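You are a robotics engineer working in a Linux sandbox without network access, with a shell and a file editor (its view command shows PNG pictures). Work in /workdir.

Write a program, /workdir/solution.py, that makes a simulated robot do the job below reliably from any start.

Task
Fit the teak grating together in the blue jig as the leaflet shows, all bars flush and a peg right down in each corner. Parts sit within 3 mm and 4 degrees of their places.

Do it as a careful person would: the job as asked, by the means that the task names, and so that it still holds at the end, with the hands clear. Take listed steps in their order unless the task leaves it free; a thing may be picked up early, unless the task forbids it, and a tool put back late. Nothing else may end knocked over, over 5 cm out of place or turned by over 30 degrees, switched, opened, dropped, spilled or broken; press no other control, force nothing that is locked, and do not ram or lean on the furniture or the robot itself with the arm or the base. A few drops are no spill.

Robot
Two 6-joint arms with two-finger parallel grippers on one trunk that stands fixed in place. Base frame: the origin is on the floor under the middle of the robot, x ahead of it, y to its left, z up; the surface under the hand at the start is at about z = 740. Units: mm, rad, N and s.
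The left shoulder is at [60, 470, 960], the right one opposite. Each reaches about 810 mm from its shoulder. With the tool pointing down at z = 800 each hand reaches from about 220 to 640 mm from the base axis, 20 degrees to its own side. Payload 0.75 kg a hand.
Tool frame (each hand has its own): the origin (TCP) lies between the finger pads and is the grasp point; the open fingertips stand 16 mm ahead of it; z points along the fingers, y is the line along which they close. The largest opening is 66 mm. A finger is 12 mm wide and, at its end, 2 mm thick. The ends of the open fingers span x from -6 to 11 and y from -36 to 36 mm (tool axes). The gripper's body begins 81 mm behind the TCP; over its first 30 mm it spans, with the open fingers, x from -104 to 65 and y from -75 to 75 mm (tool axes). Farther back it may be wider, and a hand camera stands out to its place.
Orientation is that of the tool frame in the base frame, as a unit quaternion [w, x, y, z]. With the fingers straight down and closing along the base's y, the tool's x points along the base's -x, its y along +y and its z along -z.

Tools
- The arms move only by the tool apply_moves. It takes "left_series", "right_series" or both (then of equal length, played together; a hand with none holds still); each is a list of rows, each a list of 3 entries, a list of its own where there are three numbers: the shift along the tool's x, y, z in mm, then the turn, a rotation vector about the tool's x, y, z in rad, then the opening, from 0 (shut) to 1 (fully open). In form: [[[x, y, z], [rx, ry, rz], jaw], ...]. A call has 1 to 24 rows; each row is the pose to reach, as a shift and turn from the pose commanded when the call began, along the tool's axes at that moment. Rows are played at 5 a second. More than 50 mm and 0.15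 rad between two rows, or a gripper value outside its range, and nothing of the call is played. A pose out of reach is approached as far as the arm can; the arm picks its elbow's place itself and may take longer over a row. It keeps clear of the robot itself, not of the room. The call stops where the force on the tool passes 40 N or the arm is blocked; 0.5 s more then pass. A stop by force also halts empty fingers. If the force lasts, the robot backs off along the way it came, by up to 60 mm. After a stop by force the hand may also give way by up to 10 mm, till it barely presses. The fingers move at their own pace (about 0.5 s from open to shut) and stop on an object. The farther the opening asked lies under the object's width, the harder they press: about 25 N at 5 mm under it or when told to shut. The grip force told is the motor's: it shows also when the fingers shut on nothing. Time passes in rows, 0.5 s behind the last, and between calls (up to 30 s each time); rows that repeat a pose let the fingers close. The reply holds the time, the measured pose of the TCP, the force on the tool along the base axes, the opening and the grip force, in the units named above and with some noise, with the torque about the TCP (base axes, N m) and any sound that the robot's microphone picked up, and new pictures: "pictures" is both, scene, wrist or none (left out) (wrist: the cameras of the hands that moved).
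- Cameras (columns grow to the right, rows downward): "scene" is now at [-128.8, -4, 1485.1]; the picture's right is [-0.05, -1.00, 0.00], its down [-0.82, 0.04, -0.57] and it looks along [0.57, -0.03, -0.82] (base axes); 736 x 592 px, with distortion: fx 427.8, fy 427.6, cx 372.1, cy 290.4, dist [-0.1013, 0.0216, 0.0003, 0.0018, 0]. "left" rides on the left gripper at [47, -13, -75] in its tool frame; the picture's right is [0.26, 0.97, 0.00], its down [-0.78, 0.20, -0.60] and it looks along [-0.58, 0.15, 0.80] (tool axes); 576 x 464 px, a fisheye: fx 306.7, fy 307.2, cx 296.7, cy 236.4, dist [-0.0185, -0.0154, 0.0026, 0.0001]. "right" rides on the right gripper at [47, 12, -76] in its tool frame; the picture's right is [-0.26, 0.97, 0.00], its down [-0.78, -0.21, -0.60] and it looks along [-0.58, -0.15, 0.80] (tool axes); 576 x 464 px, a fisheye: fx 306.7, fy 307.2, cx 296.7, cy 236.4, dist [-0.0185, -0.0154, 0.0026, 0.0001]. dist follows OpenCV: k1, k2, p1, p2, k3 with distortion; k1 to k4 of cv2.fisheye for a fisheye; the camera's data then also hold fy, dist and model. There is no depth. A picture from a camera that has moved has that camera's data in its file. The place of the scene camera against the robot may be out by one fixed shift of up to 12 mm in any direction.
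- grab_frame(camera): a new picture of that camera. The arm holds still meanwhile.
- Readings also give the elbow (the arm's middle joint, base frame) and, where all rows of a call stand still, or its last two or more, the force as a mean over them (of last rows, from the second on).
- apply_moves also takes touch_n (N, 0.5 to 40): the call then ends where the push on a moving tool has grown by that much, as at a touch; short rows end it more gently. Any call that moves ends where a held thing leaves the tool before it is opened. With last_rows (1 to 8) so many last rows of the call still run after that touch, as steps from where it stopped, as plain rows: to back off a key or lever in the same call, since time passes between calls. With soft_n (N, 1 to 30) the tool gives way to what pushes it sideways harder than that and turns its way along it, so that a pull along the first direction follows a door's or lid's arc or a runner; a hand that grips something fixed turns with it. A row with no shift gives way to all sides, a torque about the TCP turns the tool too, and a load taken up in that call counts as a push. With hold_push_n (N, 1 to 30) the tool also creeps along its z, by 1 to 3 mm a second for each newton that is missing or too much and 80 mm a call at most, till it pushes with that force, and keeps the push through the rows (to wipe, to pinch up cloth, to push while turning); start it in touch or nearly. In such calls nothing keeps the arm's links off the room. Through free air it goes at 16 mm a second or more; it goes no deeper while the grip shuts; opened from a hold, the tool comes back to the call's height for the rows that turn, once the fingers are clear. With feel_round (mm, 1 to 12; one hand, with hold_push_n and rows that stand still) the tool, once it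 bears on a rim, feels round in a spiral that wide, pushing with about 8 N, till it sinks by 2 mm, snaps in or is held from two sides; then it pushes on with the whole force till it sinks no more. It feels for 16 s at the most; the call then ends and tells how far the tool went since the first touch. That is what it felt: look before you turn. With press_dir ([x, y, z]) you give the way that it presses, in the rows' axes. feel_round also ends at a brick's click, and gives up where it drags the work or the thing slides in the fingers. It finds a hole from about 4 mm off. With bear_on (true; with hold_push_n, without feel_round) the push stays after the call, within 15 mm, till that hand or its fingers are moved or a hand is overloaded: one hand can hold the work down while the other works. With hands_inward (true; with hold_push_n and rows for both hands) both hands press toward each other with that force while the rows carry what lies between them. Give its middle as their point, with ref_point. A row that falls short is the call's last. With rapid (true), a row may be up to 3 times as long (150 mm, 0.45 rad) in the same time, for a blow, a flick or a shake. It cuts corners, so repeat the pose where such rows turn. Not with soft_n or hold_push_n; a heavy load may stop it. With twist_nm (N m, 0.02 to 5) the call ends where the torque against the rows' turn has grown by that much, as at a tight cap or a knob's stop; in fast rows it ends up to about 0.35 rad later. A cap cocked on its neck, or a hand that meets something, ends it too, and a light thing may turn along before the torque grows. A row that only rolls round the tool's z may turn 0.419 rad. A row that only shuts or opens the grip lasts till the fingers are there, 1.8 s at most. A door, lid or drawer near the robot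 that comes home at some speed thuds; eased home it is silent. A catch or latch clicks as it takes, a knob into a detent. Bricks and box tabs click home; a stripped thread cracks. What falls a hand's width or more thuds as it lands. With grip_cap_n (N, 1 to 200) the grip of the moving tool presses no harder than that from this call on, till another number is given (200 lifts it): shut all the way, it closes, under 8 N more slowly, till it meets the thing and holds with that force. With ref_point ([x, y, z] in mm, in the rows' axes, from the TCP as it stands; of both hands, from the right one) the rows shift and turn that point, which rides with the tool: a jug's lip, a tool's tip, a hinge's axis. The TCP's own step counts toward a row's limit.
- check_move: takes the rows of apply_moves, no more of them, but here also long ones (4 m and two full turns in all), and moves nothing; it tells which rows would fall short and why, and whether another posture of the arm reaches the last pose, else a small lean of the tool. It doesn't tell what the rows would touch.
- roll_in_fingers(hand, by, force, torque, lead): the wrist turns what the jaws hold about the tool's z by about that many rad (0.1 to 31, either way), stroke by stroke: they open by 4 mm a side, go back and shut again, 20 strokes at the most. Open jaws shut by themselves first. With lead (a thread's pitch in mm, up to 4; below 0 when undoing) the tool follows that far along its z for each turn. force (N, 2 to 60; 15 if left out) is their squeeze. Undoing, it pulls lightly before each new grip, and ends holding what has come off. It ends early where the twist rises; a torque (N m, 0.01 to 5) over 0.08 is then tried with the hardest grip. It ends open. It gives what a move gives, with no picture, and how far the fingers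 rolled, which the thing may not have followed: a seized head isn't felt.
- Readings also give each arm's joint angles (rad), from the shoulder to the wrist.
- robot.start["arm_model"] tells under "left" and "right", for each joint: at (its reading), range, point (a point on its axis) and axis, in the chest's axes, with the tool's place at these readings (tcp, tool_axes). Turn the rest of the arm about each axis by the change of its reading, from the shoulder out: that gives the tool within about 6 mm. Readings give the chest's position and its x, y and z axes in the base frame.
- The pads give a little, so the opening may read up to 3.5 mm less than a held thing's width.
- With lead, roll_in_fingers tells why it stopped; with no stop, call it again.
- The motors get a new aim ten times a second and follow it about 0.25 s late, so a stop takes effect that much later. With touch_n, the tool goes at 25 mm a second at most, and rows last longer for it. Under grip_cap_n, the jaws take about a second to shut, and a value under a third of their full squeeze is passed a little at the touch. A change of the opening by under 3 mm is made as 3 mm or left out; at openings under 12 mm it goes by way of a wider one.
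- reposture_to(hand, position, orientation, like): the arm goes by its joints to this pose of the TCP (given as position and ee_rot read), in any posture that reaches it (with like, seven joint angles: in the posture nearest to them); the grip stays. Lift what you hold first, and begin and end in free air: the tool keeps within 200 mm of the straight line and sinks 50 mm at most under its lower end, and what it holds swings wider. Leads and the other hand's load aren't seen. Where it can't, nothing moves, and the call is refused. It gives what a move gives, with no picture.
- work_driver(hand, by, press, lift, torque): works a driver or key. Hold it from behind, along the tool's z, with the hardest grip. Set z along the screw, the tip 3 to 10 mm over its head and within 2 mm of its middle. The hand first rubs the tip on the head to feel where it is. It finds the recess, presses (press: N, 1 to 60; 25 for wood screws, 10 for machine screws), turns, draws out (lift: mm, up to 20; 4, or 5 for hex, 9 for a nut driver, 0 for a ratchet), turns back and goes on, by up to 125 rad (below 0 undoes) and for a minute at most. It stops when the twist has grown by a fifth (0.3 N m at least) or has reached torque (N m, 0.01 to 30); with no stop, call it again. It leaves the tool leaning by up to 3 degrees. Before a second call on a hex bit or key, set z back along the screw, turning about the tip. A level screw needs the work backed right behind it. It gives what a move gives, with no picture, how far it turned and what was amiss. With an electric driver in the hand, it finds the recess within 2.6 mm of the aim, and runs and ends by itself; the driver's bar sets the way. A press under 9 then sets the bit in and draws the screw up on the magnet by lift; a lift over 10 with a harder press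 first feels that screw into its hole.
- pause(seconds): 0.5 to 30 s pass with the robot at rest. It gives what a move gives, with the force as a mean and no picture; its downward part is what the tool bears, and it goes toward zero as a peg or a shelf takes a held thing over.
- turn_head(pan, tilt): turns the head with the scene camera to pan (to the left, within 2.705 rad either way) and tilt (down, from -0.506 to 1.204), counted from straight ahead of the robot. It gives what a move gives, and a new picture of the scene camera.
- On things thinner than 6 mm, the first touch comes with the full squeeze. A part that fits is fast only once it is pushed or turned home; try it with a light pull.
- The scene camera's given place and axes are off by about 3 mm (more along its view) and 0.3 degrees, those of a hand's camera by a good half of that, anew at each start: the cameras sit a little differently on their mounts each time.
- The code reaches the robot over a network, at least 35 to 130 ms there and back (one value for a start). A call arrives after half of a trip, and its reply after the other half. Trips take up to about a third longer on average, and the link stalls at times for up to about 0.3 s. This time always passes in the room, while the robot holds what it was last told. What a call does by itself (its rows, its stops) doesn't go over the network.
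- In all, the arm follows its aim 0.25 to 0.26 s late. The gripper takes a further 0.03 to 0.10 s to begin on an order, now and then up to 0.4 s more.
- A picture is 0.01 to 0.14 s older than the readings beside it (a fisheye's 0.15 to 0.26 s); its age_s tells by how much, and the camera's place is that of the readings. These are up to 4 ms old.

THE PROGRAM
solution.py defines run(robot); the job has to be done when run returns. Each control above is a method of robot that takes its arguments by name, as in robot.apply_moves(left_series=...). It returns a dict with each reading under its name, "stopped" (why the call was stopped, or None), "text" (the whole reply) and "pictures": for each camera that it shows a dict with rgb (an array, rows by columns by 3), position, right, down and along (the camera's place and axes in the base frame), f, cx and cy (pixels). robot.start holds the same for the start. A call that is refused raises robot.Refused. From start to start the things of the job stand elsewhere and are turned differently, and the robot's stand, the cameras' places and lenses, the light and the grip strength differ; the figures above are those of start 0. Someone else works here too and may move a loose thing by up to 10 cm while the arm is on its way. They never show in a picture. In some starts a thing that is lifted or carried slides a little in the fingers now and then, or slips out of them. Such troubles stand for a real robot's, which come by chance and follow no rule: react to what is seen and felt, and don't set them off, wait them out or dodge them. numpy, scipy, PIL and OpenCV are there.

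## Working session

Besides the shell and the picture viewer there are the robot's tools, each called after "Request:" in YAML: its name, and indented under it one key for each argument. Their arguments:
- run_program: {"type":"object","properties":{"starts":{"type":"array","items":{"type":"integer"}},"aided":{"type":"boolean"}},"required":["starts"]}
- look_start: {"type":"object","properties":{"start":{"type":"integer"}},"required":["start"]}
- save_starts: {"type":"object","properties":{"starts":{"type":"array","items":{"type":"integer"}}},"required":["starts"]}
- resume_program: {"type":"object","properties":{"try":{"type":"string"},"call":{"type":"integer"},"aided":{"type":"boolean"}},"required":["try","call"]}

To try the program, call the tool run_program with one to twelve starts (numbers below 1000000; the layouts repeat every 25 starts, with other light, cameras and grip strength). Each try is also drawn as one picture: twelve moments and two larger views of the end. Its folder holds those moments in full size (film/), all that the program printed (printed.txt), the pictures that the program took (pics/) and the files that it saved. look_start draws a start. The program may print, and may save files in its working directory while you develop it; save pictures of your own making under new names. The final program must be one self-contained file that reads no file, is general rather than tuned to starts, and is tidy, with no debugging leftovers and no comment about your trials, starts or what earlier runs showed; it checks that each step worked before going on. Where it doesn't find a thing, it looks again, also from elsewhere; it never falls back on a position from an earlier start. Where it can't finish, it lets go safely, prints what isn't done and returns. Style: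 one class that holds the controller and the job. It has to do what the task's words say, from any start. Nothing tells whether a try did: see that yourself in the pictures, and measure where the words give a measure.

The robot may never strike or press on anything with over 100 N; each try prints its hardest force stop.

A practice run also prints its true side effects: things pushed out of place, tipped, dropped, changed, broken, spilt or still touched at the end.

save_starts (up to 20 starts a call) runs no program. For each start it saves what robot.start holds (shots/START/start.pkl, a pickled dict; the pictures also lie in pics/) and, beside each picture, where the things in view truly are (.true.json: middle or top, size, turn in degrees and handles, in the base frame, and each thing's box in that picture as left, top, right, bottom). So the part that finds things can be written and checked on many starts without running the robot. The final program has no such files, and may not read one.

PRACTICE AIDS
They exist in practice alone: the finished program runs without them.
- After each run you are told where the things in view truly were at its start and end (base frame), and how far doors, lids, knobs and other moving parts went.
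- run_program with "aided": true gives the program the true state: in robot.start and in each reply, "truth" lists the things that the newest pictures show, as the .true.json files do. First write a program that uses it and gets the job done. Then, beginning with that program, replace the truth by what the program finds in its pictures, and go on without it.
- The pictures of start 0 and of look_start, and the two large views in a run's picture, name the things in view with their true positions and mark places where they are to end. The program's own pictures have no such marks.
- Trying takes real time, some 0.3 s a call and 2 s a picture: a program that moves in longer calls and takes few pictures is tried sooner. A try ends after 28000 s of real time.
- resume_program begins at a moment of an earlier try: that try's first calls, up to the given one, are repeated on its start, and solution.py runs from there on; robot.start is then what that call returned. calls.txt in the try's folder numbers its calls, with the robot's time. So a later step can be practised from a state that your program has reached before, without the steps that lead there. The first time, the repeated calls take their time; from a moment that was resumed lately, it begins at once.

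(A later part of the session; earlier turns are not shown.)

```bash
cd /workdir && cat vis.py && cat fing.py && cat cal.py && cat mont.py
```

```text
from cam import *
from types import SimpleNamespace as NS
PALE,BLUE,TEAK,OAK=range(4)
CHROMA=np.array([[0.06,-0.21],[-0.26,0.28],[0.45,-0.36],[0.2,-0.42]])
def block(lo,hi,cu=0.,cv=0.,cz=None):
    cz=max(cu,cv,0.5) if cz is None else cz
    ring=lambda z,a,b:[[lo[0]+a,lo[1]+b,z],[hi[0]-a,lo[1]+b,z],[hi[0]-a,hi[1]-b,z],[lo[0]+a,hi[1]-b,z]]
    V=np.array(ring(lo[2],0,0)+ring(hi[2]-cz,0,0)+ring(hi[2],cu,cv),float)
    faces=[[3,2,1,0],[8,9,10,11]]+[[k+i,k+(i+1)%4,k+4+(i+1)%4,k+4+i] for k in(0,4) for i in range(4)]
    sides={}
    for f in faces:
        n=np.cross(V[f[2]]-V[f[0]],V[f[3]]-V[f[1]]); n/=np.linalg.norm(n)
        for a,b in zip(f,f[1:]+f[:1]): sides.setdefault((min(a,b),max(a,b)),[]).append(n)
    return V[np.array(list(sides))],np.array(list(sides.values())),np.array([lo,hi],float)
def shape(blocks,mats):
    return NS(edges=np.concatenate([b[0] for b in blocks]),normals=np.concatenate([b[1] for b in blocks]),
              owner=np.concatenate([[i]*len(b[0]) for i,b in enumerate(blocks)]),boxes=np.array([b[2] for b in blocks]),mats=np.array(mats))
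G0=dict(pu=166,pv=116,pz=12,bh=8,bc=1.8,bcz=1.8,fu0=147,fu1=163,fv=96,su0=75,su1=125,sv0=97,sv1=113,iu=100,iw=11,il=15,ip=50,
        gap=0.6,tc=1.5,tcz=1.5,mid=0.,gap2=0.6,gape=0.6,gape2=0.6)
def jig_shape(g):
    B=[block([-g['pu'],-g['pv'],0],[g['pu'],g['pv'],g['pz']])]
    def add(u0,u1,v0,v1): B.append(block([min(u0,u1),min(v0,v1),g['pz']],[max(u0,u1),max(v0,v1),g['pz']+g['bh']],g['bc'],g['bc'],g['bcz']))
    for s in(-1,1):
        add(s*g['fu0'],s*g['fu1'],-g['fv'],g['fv'])
        for t in(-1,1): add(s*g['su0'],s*g['su1'],t*g['sv0'],t*g['sv1'])
        for t in(-1,0,1): add(s*g['iu']-g['iw'],s*g['iu']+g['iw'],t*g['ip']-g['il'],t*g['ip']+g['il'])
    return shape(B,[BLUE]+[PALE]*12)
def bar_shape(g,L,W):
    B=[block([-L/2,-W/2,-10],[L/2,W/2,g['mid']])]
    cs=[-100,-50,0,50,100] if L>200 else [-50,0,50]
    gap,ge=(g['gap'],g['gape']) if L>200 else (g['gap2'],g['gape2'])
    for c in cs: B.append(block([c-16+(ge if c==cs[0] else gap),-W/2,g['mid']],[c+16-(ge if c==cs[-1] else gap),W/2,10],g['tc'],0,g['tcz']))
    return shape(B,[TEAK]*len(B))
def cast(things,o,D):
    """first hit along rays D from o: distance, material, thing index"""
    best=np.full(len(D),np.inf); mat=np.full(len(D),PALE); who=np.full(len(D),-1)
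    for i,t in enumerate(things):
        ol=(o-t.p)@t.R; d=D@t.R; inv=1/np.where(np.abs(d)<1e-9,1e-9,d)
        bx=t.shape.boxes
        a=(bx[:,0].min(0)-ol)*inv; b=(bx[:,1].max(0)-ol)*inv
        k=np.flatnonzero(np.maximum(np.minimum(a,b).max(1),0)<np.maximum(a,b).min(1))
        if not len(k): continue
        a=(bx[:,0]-ol)[None]*inv[k,None]; b=(bx[:,1]-ol)[None]*inv[k,None]
        t0=np.minimum(a,b).max(2); t1=np.maximum(a,b).min(2)
        t0=np.where((t0<t1)&(t0>0),t0,np.inf); j=t0.argmin(1); t0=t0[np.arange(len(k)),j]
        m=t0<best[k]; k=k[m]; best[k]=t0[m]; mat[k]=t.shape.mats[j[m]]; who[k]=i
    return best,mat,who
def make_view(P):
    rgb=P['rgb'].astype(np.float32); v=NS(lens=Lens(P),rgb=rgb)
    v.p,v.R=campose(P)
    sm=cv2.GaussianBlur(rgb,(0,0),1.2); mx=sm.max(2)
    level=np.percentile(mx,85)
    dark=(mx<0.36*level)&(sm[...,0]<1.22*sm[...,1]+2)&(sm[...,2]<1.45*sm[...,0]+4)
    dark=cv2.morphologyEx(dark.astype(np.uint8),cv2.MORPH_OPEN,np.ones((7,7),np.uint8))
    v.clear=cv2.distanceTransform(np.pad(1-dark,1),cv2.DIST_L2,3)[1:-1,1:-1]
    return v
def at(img,uv):
    sh=uv.shape[:-1]; uv=uv.reshape(-1,sh[-1],2).astype(np.float32)
    return cv2.remap(img,uv[...,0],uv[...,1],cv2.INTER_LINEAR).reshape(sh+img.shape[2:])
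def outline(v,things,i,spacing=4.):
    """visible contour samples of thing i"""
    t=things[i]; S=t.shape; o=(v.p-t.p)@t.R
    facing=np.einsum('ejk,ek->ej',S.normals,o-S.edges[:,0])>0
    E=np.flatnonzero(facing[:,0]!=facing[:,1])
    A,B=S.edges[E,0],S.edges[E,1]
    near=np.minimum(np.linalg.norm(A-o,axis=1),np.linalg.norm((A+B)/2-o,axis=1)); near=np.minimum(near,np.linalg.norm(B-o,axis=1))
    n=(np.linalg.norm(B-A,axis=1)/near*v.lens.f[0]/spacing).astype(int)
    e=np.repeat(E,n); s=np.concatenate([(np.arange(k)+.5)/k for k in n if k]+[[]])
    T=S.edges[e,1]-S.edges[e,0]; X=S.edges[e,0]+T*s[:,None]; T/=np.linalg.norm(T,axis=1,keepdims=True)
    px=lambda X:v.lens.project((X@t.R.T+t.p-v.p)@v.R)
    uv=px(X); d=px(X+T*0.5)-uv; ln=np.linalg.norm(d,axis=1); N=np.stack([d[:,1],-d[:,0]],1)/np.maximum(ln,1e-9)[:,None]
    out=px(X+S.normals[e].sum(1)*0.3)-uv
    N*=np.sign((out*N).sum(1))[:,None]
    h,w=v.clear.shape
    ok=(uv[:,0]>3)&(uv[:,0]<w-4)&(uv[:,1]>3)&(uv[:,1]<h-4)&(((X@t.R.T+t.p-v.p)@v.R)[:,2]>10)
    dist=np.linalg.norm(X-o,axis=1)
    ok&=ln*dist/v.lens.f[0]>0.1
    k=np.flatnonzero(ok); k=k[v.clear[uv[k,1].astype(int),uv[k,0].astype(int)]>4]
    e,s,X,uv,N,dist=e[k],s[k],X[k],uv[k],N[k],dist[k]
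    if not len(k): return None
    D=v.lens.rays(np.concatenate([uv+2.2*N,uv+3.8*N,uv-2.2*N]))@v.R.T
    r,m,who=[a.reshape(3,-1) for a in cast(things,v.p,D)]
    mi=S.mats[S.owner[e]]
    ok=(m[0]!=mi)&(m[1]==m[0])&(who[2]==i)&(m[2]==mi)&((r[0]>dist-2)|(who[0]==i)&(r[0]>dist-8))&(r[2]>dist-25)
    if not ok.any(): return None
    return NS(e=e[ok],s=s[ok],X=X[ok],uv=uv[ok],N=N[ok],mi=mi[ok],mo=m[0][ok])
def seek(v,c,reach):
    """for each contour sample: offset of the image edge along its normal, and whether found"""
    s=np.arange(-reach-4,reach+5.); T=np.stack([-c.N[:,1],c.N[:,0]],1)
    pts=c.uv[:,None]+s[None,:,None]*c.N[:,None]
    P=sum(at(v.rgb,pts+k*T[:,None]) for k in(-1.2,0,1.2))/3
    free=at(v.clear,pts)>2
    Lg=np.log(P+6); ch=np.stack([Lg[...,0]-Lg[...,1],Lg[...,2]-Lg[...,1]],-1)
    want=CHROMA[c.mi]-CHROMA[c.mo]; f=(ch*want[:,None]).sum(2)/(want**2).sum(1)[:,None]
    n=len(s); w=lambda a,k:a[:,4+k:n-4+k]
    step=(w(f,-1)+w(f,-2)+w(f,-3)-w(f,1)-w(f,2)-w(f,3))/3*(w(free,-3)&w(free,3)&w(free,0))
    j=(np.minimum(step,1+0.2*step)*(1-0.35*(s[4:-4]/reach)**2)).argmax(1); i=np.arange(len(j))
    ok=(step[i,j]>0.33)&(j>0)&(j<2*reach)
    Q=P[i[:,None],j[:,None]+np.arange(9)]
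    a=Q[:,1:3].mean(1); b=Q[:,6:8].mean(1)
    wv=b-a*((a*b).sum(1)/np.maximum((a*a).sum(1),1e-6))[:,None]
    g=np.diff((Q*wv[:,None]).sum(2),axis=1)[:,1:-1]
    g=np.maximum(g-0.25*g.max(1,keepdims=True),0)+1e-9
    off=j-reach+(g*(np.arange(6)-2.5)).sum(1)/g.sum(1)
    return off,ok
def slope(v,W,N):
    """change of the pixel along N for a move of world points W"""
    C=(W-v.p)@v.R; u=v.lens.project(C)
    return np.stack([((v.lens.project(C+0.05*v.R[k])-u)*N).sum(1)/0.05 for k in range(3)],1),u
def fit_cam(v,things,use,reaches=(16,12,8,5,3,3),sp=(10.,0.08)):
    p0,R0=v.p.copy(),v.R.copy(); H0=np.diag([sp[0]**-2]*3+[sp[1]**-2]*3)
    for reach in reaches:
        Ws,Ns,Ms=[],[],[]; tot=0
        for i in use:
            c=outline(v,things,i,4. if reach<6 else 7.)
            if c is None: continue
            off,ok=seek(v,c,reach); tot+=len(ok)
            Ws.append((c.X@things[i].R.T+things[i].p)[ok]); Ns.append(c.N[ok]); Ms.append((c.uv+c.N*off[:,None])[ok])
        if not Ws: return 0,0,9
        W,N,M=map(np.concatenate,(Ws,Ns,Ms))
        for it in range(4):
            g,u=slope(v,W,N); r=((M-u)*N).sum(1); J=-np.concatenate([g,np.cross(W-v.p,g)],1)
            sc=max(0.5,reach/3/(1+it*.5)); w=1/(1+(r/sc)**2)**2/(4*sc*sc)
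            x0=np.r_[v.p-p0,R2rv(v.R@R0.T)]
            H=J.T@(J*w[:,None])+H0; x=np.linalg.solve(H,J.T@(w*r)-H0@x0)
            v.p=v.p+x[:3]; v.R=rv2R(x[3:])@v.R
    v.H=H
    return (np.abs(r)<1.2).sum(),tot,np.median(np.abs(r))
def draw(v,things,use,scale=2,reach=3):
    im=cv2.resize(v.rgb[...,::-1].astype(np.uint8),None,fx=scale,fy=scale,interpolation=cv2.INTER_CUBIC)
    for i in use:
        c=outline(v,things,i)
        if c is None: continue
        off,ok=seek(v,c,reach)
        for u,o,k in zip(c.uv,off,ok):
            cv2.circle(im,tuple((((u+.5)*scale-.5)*16).astype(int).tolist()),14,(0,255,0) if k and abs(o)<.7 else (0,255,255) if k else (0,0,255),-1,cv2.LINE_AA,4)
    return im
def thing(shape,x,y,z,yaw,flip=False): return NS(shape=shape,p=np.array([x,y,z],float),R=Rz(np.radians(yaw))@(Rx(np.pi) if flip else np.eye(3)))
from vis import *
from mont import mont
np.set_printoptions(linewidth=200,suppress=True)
NOM={'left':(np.array([47.1,-12.55,-74.95]),np.array([-0.5433,-0.4186,1.2640])),'right':(np.array([47.25,12.65,-74.75]),np.array([-0.4478,-0.5822,1.7592]))}
V=[]
def add(key,h,o):
    P=o['pictures'][h]; p,R=campose(P); Rt=q2R(o[h+'_ee_rot'])
    V.append(NS(key=(key,h),h=h,w=o[h+'_width'],lens=Lens(P),g=P['rgb'].astype(np.float32).mean(2),rgb=P['rgb'],p=NOM[h][0],R=rv2R(NOM[h][1])))
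for s in range(1,12):
    S=pickle.load(open(f'shots/{s}/start.pkl','rb'))
    for h in SG: add(s,h,S)
for t,h,o,q in pickle.load(open('runs/007_start0/log.pkl','rb')):
    if t=='jaw' and o[h+'_width']>5: add(0,h,o)
keys=sorted(set(v.key for v in V))
# tip x0,x1,z ; far slope ; near slope ; thickness0, thickness slope ; inner y offset
g=np.array([-1.5,8.3,16,-.4,.21,1.,.41,0,0]); g0=g.copy()
def pts(g,w):
    s=np.linspace(2,26,10)[:,None]; t=np.linspace(.2,.8,5)[:,None]; X=[];T=[];O=[]
    for k in(-1,1):
        a=np.array([g[0],k*(w/2+g[7]),g[2]]); b=np.array([g[1],k*(w/2+g[7]),g[2]])
        for base,d,par,out in((a,np.array([g[3],k*g[8],-1]),s,[-1,-k*3,0]),(a,b-a,t,[0,-k,1]),(b+[0,k*g[5],0],np.array([g[4],k*g[6],-1]),s,[1,k,0.5])):
            X.append(base+d*par); T.append(np.tile(d/np.linalg.norm(d),(len(par),1))); O.append(np.tile(out,(len(par),1)))
    return map(np.concatenate,(X,T,O))
m={k:np.zeros(6) for k in keys}
def proj(v,X,d): return v.lens.project((X-v.p-d[:3])@(rv2R(d[3:])@v.R))
for it,reach in enumerate((16,16,12,12,8,8,6,6,4,4,3,3,3,3,3)):
    n=9+6*len(keys); H=np.zeros((n,n)); b=np.zeros(n); rr=[]
    for v in V:
        d=m[v.key]; X,T,O=pts(g,v.w); uv=proj(v,X,d); t=proj(v,X+T*.3,d)-uv; t/=np.linalg.norm(t,axis=1,keepdims=True); N=np.stack([t[:,1],-t[:,0]],1)
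        N*=np.sign(((proj(v,X+O*.2,d)-uv)*N).sum(1))[:,None]
        s=np.arange(-reach-3,reach+4.); P=at(v.g,uv[:,None]+s[None,:,None]*N[:,None]); st=np.log(P[:,5:-1]+10)-np.log(P[:,1:-5]+10); j=st.argmax(1); i=np.arange(len(j))
        ok=st[i,j]>.6; Q=np.diff(P[i[:,None],j[:,None]+np.arange(7)],axis=1); Q=np.maximum(Q-.25*Q.max(1,keepdims=True),0)+1e-9
        r=j-reach+(Q*(np.arange(6)-2.5)).sum(1)/Q.sum(1); J=np.zeros((len(r),n)); k=keys.index(v.key)
        for a in range(9): J[:,a]=((proj(v,next(pts(g+np.eye(9)[a]*1e-3,v.w)),d)-uv)*N).sum(1)/1e-3
        for a in range(6): J[:,9+6*k+a]=((proj(v,X,d+np.eye(6)[a]*1e-4)-uv)*N).sum(1)/1e-4
        w=ok/(1+(r/max(.5,reach/3))**2)**2/.5**2; H+=J.T@(J*w[:,None]); b+=J.T@(w*r); rr.append(r[ok]); v.uv=uv
    pr=np.r_[[.01]*7,[1,1],np.tile([1/1.5**2]*3+[1/.003**2]*3,len(keys))]; x0=np.r_[g-g0,np.concatenate([m[k] for k in keys])]
    x=np.linalg.solve(H+np.diag(pr),b-pr*x0); g=g+x[:9]
    for k,d in zip(keys,x[9:].reshape(-1,6)): m[k]=m[k]+d
    if it%3==2: print(it,g.round(3),np.median(np.abs(np.concatenate(rr))).round(2))
for k in keys[:8]: print(k,m[k][:3].round(1),(m[k][3:]*1000).round(1),'cam frame',(m[k][:3]@rv2R(NOM[k[1]][1])).round(1))
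print(np.array(list(m.values())).std(0))
ims=[]
for v in (V[0],V[5],V[-3],V[-2]):
    im=cv2.resize(v.rgb[120:320,150:440,::-1],None,fx=2.6,fy=2.6)
    for u in v.uv: cv2.circle(im,(int((u[0]-150+.5)*2.6),int((u[1]-120+.5)*2.6)),1,(0,0,255),-1)
    ims.append(im)
mont(ims,'v/a.png',2,.8,1)
from vis import *
from scipy.optimize import least_squares
V=pickle.load(open('V2.pkl','rb'))
np.set_printoptions(linewidth=200,suppress=True)
def axes(h,q):
    s=SG[h]; S=shoulder(h); R0=Rz(s*q[0]); R1=R0@Ry(q[1]); e=S+R1@[60,0,300]; R2=R1@Ry(q[2]); w=e+R2@[0,0,300]; R3=R2@Rz(s*q[3]); R=R3@Ry(q[4])
    return np.array([[0,0,s],R0[:,1],R0[:,1],s*R2[:,2],R3[:,1],s*R[:,2]]),np.array([S,S,e,w,w,w])
for h in('right','left'):
    D=[]
    for t,hh,o,qc,p,R in V:
        if hh!=h: continue
        q=joints(o,h); pc,Rc=campose(o['pictures'][h]); A,C=axes(h,q)
        J=np.concatenate([np.cross(A,pc-C),A],1).T
        tcp=np.array(o[h+'_position']); Rt=q2R(o[h+'_ee_rot'])
        tau=(np.cross(A,tcp-C)@np.array(o[h+'_force']))/1000+A@np.array(o[h+'_ft_torque'])
        # gravity torques, unit masses at elbow, wrist, tool
        pts=[C[2],C[3],tcp-Rt[:,2]*100]; gt=np.array([[np.cross(A[j],P-C[j])[2]*(j<n)*-1/1000 for j in range(6)] for P,n in zip(pts,(2,3,6))])
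        D.append(NS(t=t,q=q,J=J,e=np.r_[p-pc,R2rv(R@Rc.T)],Rc=Rc,pc=pc,tau=tau,gt=gt,dq=None if qc is None else qc-q))
    W=np.r_[[1]*3,[200]*3]
    def model(name,cols,pr):
        A=np.concatenate([cols(d)*W[:,None] for d in D]); y=np.concatenate([d.e*W for d in D])
        x=np.linalg.solve(A.T@A+np.diag(0.3**2/np.array(pr)**2),A.T@y); r=(y-A@x).reshape(-1,6)/W
        print(h,name,'rms',r[:,:3].std(0).round(2),np.degrees(r[:,3:].std(0)).round(2),'\n    ',(x*np.where(np.array(pr)<0.3,1000,1)).round(1)); return r
    mount=lambda d:np.block([[d.Rc,np.zeros((3,3))],[np.zeros((3,3)),d.Rc]])
    def base(d):
        r=d.pc-shoulder(h); return np.block([[np.eye(3),-np.array([[0,-r[2],r[1]],[r[2],0,-r[0]],[-r[1],r[0],0]])],[np.zeros((3,3)),np.eye(3)]])
    model('off',lambda d:d.J,[.05]*6)
    model('off+mount',lambda d:np.c_[d.J,mount(d)],[.05]*6+[2]*3+[.005]*3)
    model('off+mount+base',lambda d:np.c_[d.J,mount(d),base(d)],[.05]*6+[2]*3+[.005]*3+[3]*3+[.005]*3)
    gcol=lambda d:np.c_[d.J[:,1]*(d.gt[1,1]+d.gt[2,1]),d.J[:,2]*(d.gt[1,2]+d.gt[2,2]),d.J[:,3]*d.gt[2,3],d.J[:,4]*d.gt[2,4]]
    model('off+mount+grav',lambda d:np.c_[d.J,mount(d),gcol(d)],[.05]*6+[2]*3+[.005]*3+[.1]*4)
    r=model('off+mount+grav+tau',lambda d:np.c_[d.J,mount(d),gcol(d),d.J*d.tau],[.05]*6+[2]*3+[.005]*3+[.1]*4+[.05]*6)
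    r=model('off+mount+grav+tau+gain',lambda d:np.c_[d.J,mount(d),gcol(d),d.J*d.tau,d.J*(d.q-1)],[.05]*6+[2]*3+[.005]*3+[.1]*4+[.05]*6+[.02]*6)
    if h=='right':
      for d,rr in zip(D[:44],r): print(d.t,(np.linalg.solve(d.J,d.e)*1000).round(0),d.tau.round(2),d.q.round(1),rr[:3].round(1),np.degrees(rr[3:]).round(1))
import sys,cv2,numpy as np
def mont(files,out,cols=2,scale=1.0,rot=False):
    ims=[]
    for f in files:
        im=cv2.imread(f) if isinstance(f,str) else f
        if rot: im=cv2.rotate(im,cv2.ROTATE_180)
        im=cv2.resize(im,None,fx=scale,fy=scale,interpolation=cv2.INTER_CUBIC)
        if isinstance(f,str): cv2.putText(im,f.split('/')[-1],(5,18),0,0.55,(0,255,255),1)
        ims.append(im)
    h=max(i.shape[0] for i in ims); w=max(i.shape[1] for i in ims)
    ims=[cv2.copyMakeBorder(i,0,h-i.shape[0],0,w-i.shape[1],0) for i in ims]
    while len(ims)%cols: ims.append(np.zeros_like(ims[0]))
    cv2.imwrite(out,np.vstack([np.hstack(ims[i:i+cols]) for i in range(0,len(ims),cols)]))
if __name__=='__main__':
    mont(sys.argv[5:],sys.argv[1],int(sys.argv[2]),float(sys.argv[3]),int(sys.argv[4]))
```

View /workdir/start0/pics/000_scene.png

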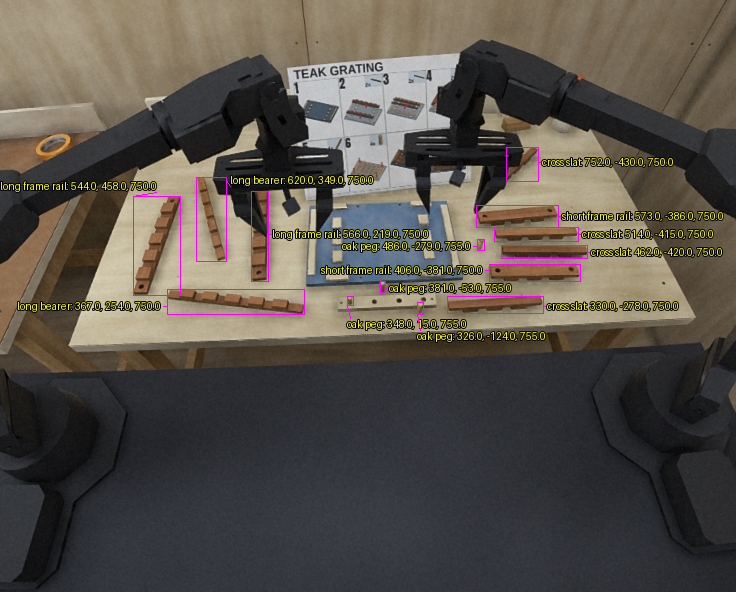

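```bash
cd /workdir && cat shots/1/pics/000_scene.true.json | head -c 2500; echo; ls shots/1 shots/1/pics runs runs/004*; cat solution.py | head -60
```

```text
{"time_s": 0.0, "things": [{"name": "long frame rail", "centre": [448.0, 233.0, 750.0], "size": [292.0, 30.0, 20.0], "yaw": 1.0, "tilt": 0, "foot_top_z": [740.0, 760.0], "box": [225, 282, 252, 393]}, {"name": "long bearer", "centre": [495.0, 97.0, 750.0], "size": [292.0, 18.0, 20.0], "yaw": 4.0, "tilt": 0, "foot_top_z": [740.0, 760.0], "box": [294, 265, 309, 367]}, {"name": "long bearer", "centre": [525.0, 356.0, 750.0], "size": [292.0, 18.0, 20.0], "yaw": 32.0, "tilt": 0, "foot_top_z": [740.0, 760.0], "box": [168, 271, 220, 354]}, {"name": "long frame rail", "centre": [445.0, 177.0, 750.0], "size": [292.0, 30.0, 20.0], "yaw": -2.0, "tilt": 0, "foot_top_z": [740.0, 760.0], "box": [248, 282, 278, 392]}, {"name": "short frame rail", "centre": [379.0, -463.0, 750.0], "size": [192.0, 30.0, 20.0], "yaw": -96.0, "tilt": 0, "foot_top_z": [740.0, 760.0], "box": [511, 324, 599, 341]}, {"name": "cross slat", "centre": [277.0, -472.0, 750.0], "size": [192.0, 18.0, 20.0], "yaw": -80.0, "tilt": 0, "foot_top_z": [740.0, 760.0], "box": [535, 354, 618, 387]}, {"name": "cross slat", "centre": [464.0, -442.0, 750.0], "size": [192.0, 18.0, 20.0], "yaw": 75.0, "tilt": 0, "foot_top_z": [740.0, 760.0], "box": [491, 293, 576, 313]}, {"name": "cross slat", "centre": [626.0, -448.0, 750.0], "size": [192.0, 18.0, 20.0], "yaw": -88.0, "tilt": 0, "foot_top_z": [740.0, 760.0], "box": [477, 248, 551, 263]}, {"name": "cross slat", "centre": [577.0, -469.0, 750.0], "size": [192.0, 18.0, 20.0], "yaw": 85.0, "tilt": 0, "foot_top_z": [740.0, 760.0], "box": [489, 264, 566, 274]}, {"name": "short frame rail", "centre": [685.0, -346.0, 750.0], "size":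 [192.0, 30.0, 20.0], "yaw": 97.0, "tilt": 0, "foot_top_z": [740.0, 760.0], "box": [434, 232, 506, 254]}, {"name": "oak peg", "centre": [283.0, 28.0, 755.0], "size": [10.0, 10.0, 30.0], "yaw": 175.0, "tilt": 0, "foot_top_z": [740.0, 770.0], "box": [331, 384, 336, 396]}, {"name": "oak peg", "centre": [334.0, -57.0, 745.0], "size": [10.0, 10.0, 30.0], "yaw": -90.0, "tilt": 90, "foot_top_z": [738.0, 752.0], "box": [371, 360, 378, 374]}, {"name": "oak peg", "centre": [258.0, -52.0, 755.0], "size": [10.0, 10.0, 30.0], "yaw": 150.0, "tilt": 0, "foot_top_z": [740.0, 770.0], "box": [373, 392, 378, 403]}, {"name": "oak peg", "centre": [324.0, -239.0, 755.0], "size": [10.0, 10.0, 30.0], "yaw": -44.0, "tilt": 0, "foot_top_z": [740.0, 770.0], "box": [459, 355, 465, 366]}]}
runs:
002_start1
003_start0
004_start0
005_start0
005_start2
006_start0
007_start0

runs/004_start0:
calls.txt
film
film.png
log.pkl
pics
printed.txt
solution.py

shots/1:
pics
start.pkl

shots/1/pics:
000_left.json
000_left.png
000_left.true.json
000_right.json
000_right.png
000_right.true.json
000_scene.json
000_scene.png
000_scene.true.json
import numpy as np, pickle, cv2
from scipy.spatial.transform import Rotation as Rot
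def q2R(q): return Rot.from_quat([q[1],q[2],q[3],q[0]]).as_matrix()
def R2q(R):
    q=Rot.from_matrix(R).as_quat(); return [float(q[3]),float(q[0]),float(q[1]),float(q[2])]
def Rx(a): c,s=np.cos(a),np.sin(a); return np.array([[1,0,0],[0,c,-s],[0,s,c]])
def Ry(a): c,s=np.cos(a),np.sin(a); return np.array([[c,0,s],[0,1,0],[-s,0,c]])
def Rz(a): c,s=np.cos(a),np.sin(a); return np.array([[c,-s,0],[s,c,0],[0,0,1]])
def rv2R(v): return cv2.Rodrigues(np.asarray(v,float))[0]
def R2rv(R): return Rot.from_matrix(R).as_rotvec()
DOWN=np.diag([-1.,1,-1])
def ori(yaw=0,pitch=0,roll=0):
    return Rot.from_euler('ZYX',[yaw,-pitch,roll],degrees=True).as_matrix()@DOWN
SG={'left':-1.,'right':1.}
def shoulder(h): return np.array([60,-470*SG[h],960.])
def fk(h,q):
    s=SG[h]
    R1=Rz(s*q[0])@Ry(q[1]); e=shoulder(h)+R1@[60,0,300]
    R2=R1@Ry(q[2]); w=e+R2@[0,0,300]
    R=R2@Rz(s*q[3])@Ry(q[4])@Rz(s*q[5])
    return w+R[:,2]*199.8,R
L1=np.hypot(60,300); A1=np.arctan2(60,300)
def ik(h,p,R):
    s=SG[h]; w=p-R[:,2]*199.8-shoulder(h); d=np.linalg.norm(w)
    c=(d*d-L1*L1-300**2)/(2*L1*300)
    if abs(c)>1: return None
    b=np.arccos(c); q0=s*np.arctan2(w[1],w[0])
    q1=np.arctan2(np.hypot(w[0],w[1]),w[2])-np.arctan2(300*np.sin(b),L1+300*c)-A1; q2=b+A1
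    M=(Rz(s*q0)@Ry(q1+q2)).T@R
    return np.array([q0,q1,q2,s*np.arctan2(M[1,2],M[0,2]),np.arccos(np.clip(M[2,2],-1,1)),s*np.arctan2(M[2,1],-M[2,0])])
def joints(o,h): return np.delete(np.array(o[h+'_joint angles']),2)
class B:
    def __init__(s,robot):
        s.r=robot; s.last=robot.start; s.log=[]
        s.q={h:joints(robot.start,h) for h in SG}
        s.jaw={'left':1.,'right':1.}
    def rec(s,tag,h,o):
        s.last=o; s.log.append((tag,h,dict(o),s.q[h].copy()))
        extra=[l for l in o['text'].split('\n') if not l.startswith(('left_','right_','chest','head','time','left joints','right joints'))]
        if extra or o['stopped']: print(tag,h,'t',o['time_s'],'dq',((s.q[h]-joints(o,h))*1000).round(0),'F',o[h+'_force'],o[h+'_ft_torque'],'w',o[h+'_width'],o['stopped'],extra)
    def sync(s,h,p,R):
        o=s.r.reposture_to(hand=h,position=list(map(float,p)),orientation=R2q(R))
        s.q[h]=ik(h,np.array(p,float),R); s.rec('sync',h,o)
    def play(s,h,qs,pics='none',tag='',**kw):
        p0,R0=fk(h,s.q[h]); rows=[]
        for q in qs:
            p,R=fk(h,q); rows.append([(R0.T@(p-p0)).tolist(),R2rv(R0.T@R).tolist(),s.jaw[h]])
        o=s.r.apply_moves(**{h+'_series':rows},pictures=pics,**kw)
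        s.q[h]=np.array(qs[-1]); s.rec(tag,h,o); return o
    def goq(s,h,q,pics='none',tag='',hold=2,step=30,**kw):
        q0=s.q[h].copy(); (p0,R0),(p,R)=fk(h,q0),fk(h,q)
        n=max(1,int(np.ceil(max(np.linalg.norm(p-p0)/step,np.linalg.norm(R2rv(R0.T@R))/0.1,np.abs(q-q0).max()/0.1))))
        qs=[q0+(q-q0)*(i+1)/n for i in range(n)]+[q]*hold
        while len(qs)>24: s.play(h,qs[:20]); qs=qs[20:]
        return s.play(h,qs,pics,tag,**kw)
    def go(s,h,p,R,**kw):
        q=ik(h,np.array(p,float),R)
        if q is None or q[2]<0.3: print('unreachable',p); return
        return s.goq(h,q,**kw)
    def save(s):
```

```bash
cd /workdir && cat > lay.py <<'E'
import json,glob,sys
for s in range(12):
    T={}
    for f in glob.glob(f'shots/{s}/pics/*.true.json'):
        d=json.load(open(f)); d=d if isinstance(d,list) else d.get('things',d)
        for t in d:
            m=t.get('middle',t.get('top')); T[(t['name'],tuple(m))]=t
    print(s,'; '.join(f"{''.join(w[0] for w in k[0].split())} {k[1][0]:.0f},{k[1][1]:.0f},{k[1][2]:.0f}/{t.get('turn',t.get('turn_deg',''))}" for k,t in sorted(T.items())))
E
python lay.py
```

```text
Traceback (most recent call last):
  File "/workdir/lay.py", line 7, in <module>
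    m=t.get('middle',t.get('top')); T[(t['name'],tuple(m))]=t
                                                 ~~~~~^^^
TypeError: 'NoneType' object is not iterable
```

```bash
cd /workdir && cat > lay.py <<'E'
import json,glob,sys
def layout(s):
    T={}
    for f in glob.glob(f'shots/{s}/pics/*.true.json'):
        for t in json.load(open(f))['things']: T[(t['name'],tuple(t['centre']))]=t
    return [t for k,t in sorted(T.items())]
if __name__=='__main__':
  for s in range(12):
    print(s,'; '.join(f"{''.join(w[0] for w in t['name'].split())} {t['centre'][0]:.0f},{t['centre'][1]:.0f}"+(f"/{t['yaw']:.0f}" if 'peg' not in t['name'] or t['tilt'] else '')+('L' if t['tilt'] else '') for t in layout(s)))
E
python lay.py; python mont.py v/a.png 3 0.72 0 shots/{1,2,3,5,8,10}/pics/000_scene.png
```

```text
0 cs 330,-278/-89; cs 462,-420/-93; cs 514,-415/-90; cs 752,-430/-46; lb 367,254/80; lb 620,349/20; lfr 544,458/178; lfr 566,219/5; op 326,-124; op 348,15; op 381,-53; op 486,-279; sfr 406,-381/-91; sfr 573,-386/-85
1 cs 277,-472/-80; cs 464,-442/75; cs 577,-469/85; cs 626,-448/-88; lb 495,97/4; lb 525,356/32; lfr 445,177/-2; lfr 448,233/1; op 258,-52; op 283,28; op 324,-239; op 334,-57/-90L; sfr 379,-463/-96; sfr 685,-346/97
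2 cs 375,-439/88; cs 377,-147/94; cs 520,-304/84; cs 718,-204/105; lb 527,207/-5; lb 581,469/-13; lfr 550,280/0; lfr 584,338/-5; op 371,-4; op 415,-174; op 430,-117; op 434,115; sfr 438,-300/-89; sfr 602,-357/-102
3 cs 314,-240/87; cs 460,-419/-100; cs 569,-267/177; cs 573,-408/-76; lb 511,350/5; lb 546,146/-1; lfr 457,453/1; lfr 566,265/-174; op 306,-83; op 331,118; op 359,120; op 384,-128; sfr 389,-354/-87; sfr 709,-373/-91
4 cs 401,-241/-88; cs 522,-313/-85; cs 641,-387/-98; cs 743,-321/-87; lb 549,215/-1; lb 591,176/178; lfr 510,276/-4; lfr 681,466/162; op 358,43; op 369,-15; op 372,129; op 444,9; sfr 452,-360/-88; sfr 579,-415/-85
5 cs 343,-243/-95; cs 457,-261/-90; cs 555,-371/-73; cs 580,-228/8; lb 554,474/-19; lb 568,249/-169; lfr 499,327/0; lfr 506,384/0; op 304,127; op 328,78; op 358,149; op 375,-33; sfr 398,-297/-93; sfr 654,-391/-81
6 cs 260,-81/-88; cs 480,-251/-95; cs 533,-215/-95; cs 592,-259/-101; lb 503,305/5; lb 519,540/-11; lfr 457,444/0; lfr 470,371/-2; op 268,222; op 317,73; op 318,260; op 343,18; sfr 360,-343/-130; sfr 667,-315/-93
7 cs 374,-237/-107; cs 507,-366/-95; cs 562,-309/-88; cs 700,-292/-77; lb 593,446/176; lb 597,202/1; lfr 526,340/-2; lfr 657,264/0; op 350,-89; op 374,-13; op 423,216; op 444,72; sfr 451,-298/-92; sfr 611,-377/-88
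8 cs 397,-168/88; cs 508,-230/-90; cs 570,-289/-88; cs 735,-257/89; lb 497,518/-177; lb 574,297/-6; lfr 505,439/0; lfr 560,384/-1; op 338,96; op 349,181; op 364,-27; op 425,185; sfr 466,-255/-89; sfr 642,-207/-107
9 cs 323,-282/-97; cs 452,-294/-93; cs 495,-246/88; cs 692,-337/107; lb 457,251/-4; lb 522,554/-150; lfr 455,330/0; lfr 499,414/0; op 303,183; op 307,148; op 309,39; op 310,10; sfr 401,-268/-94; sfr 588,-243/-77
10 cs 286,-445/-90; cs 432,-342/-167; cs 454,-490/88; cs 704,-355/19; lb 494,323/-12; lb 503,105/-4; lfr 421,243/3; lfr 459,177/1; op 266,-9; op 271,-70; op 321,-80; op 327,-176/-90L; sfr 353,-532/-87; sfr 583,-474/20
11 cs 299,-352/-91; cs 429,-367/-93; cs 513,-496/-76; cs 724,-441/-85; lb 470,147/-175; lb 514,314/-25; lfr 457,205/0; lfr 529,426/3; op 296,-103; op 328,-228; op 368,12; op 391,-124; sfr 361,-374/-98; sfr 591,-339/-89
```

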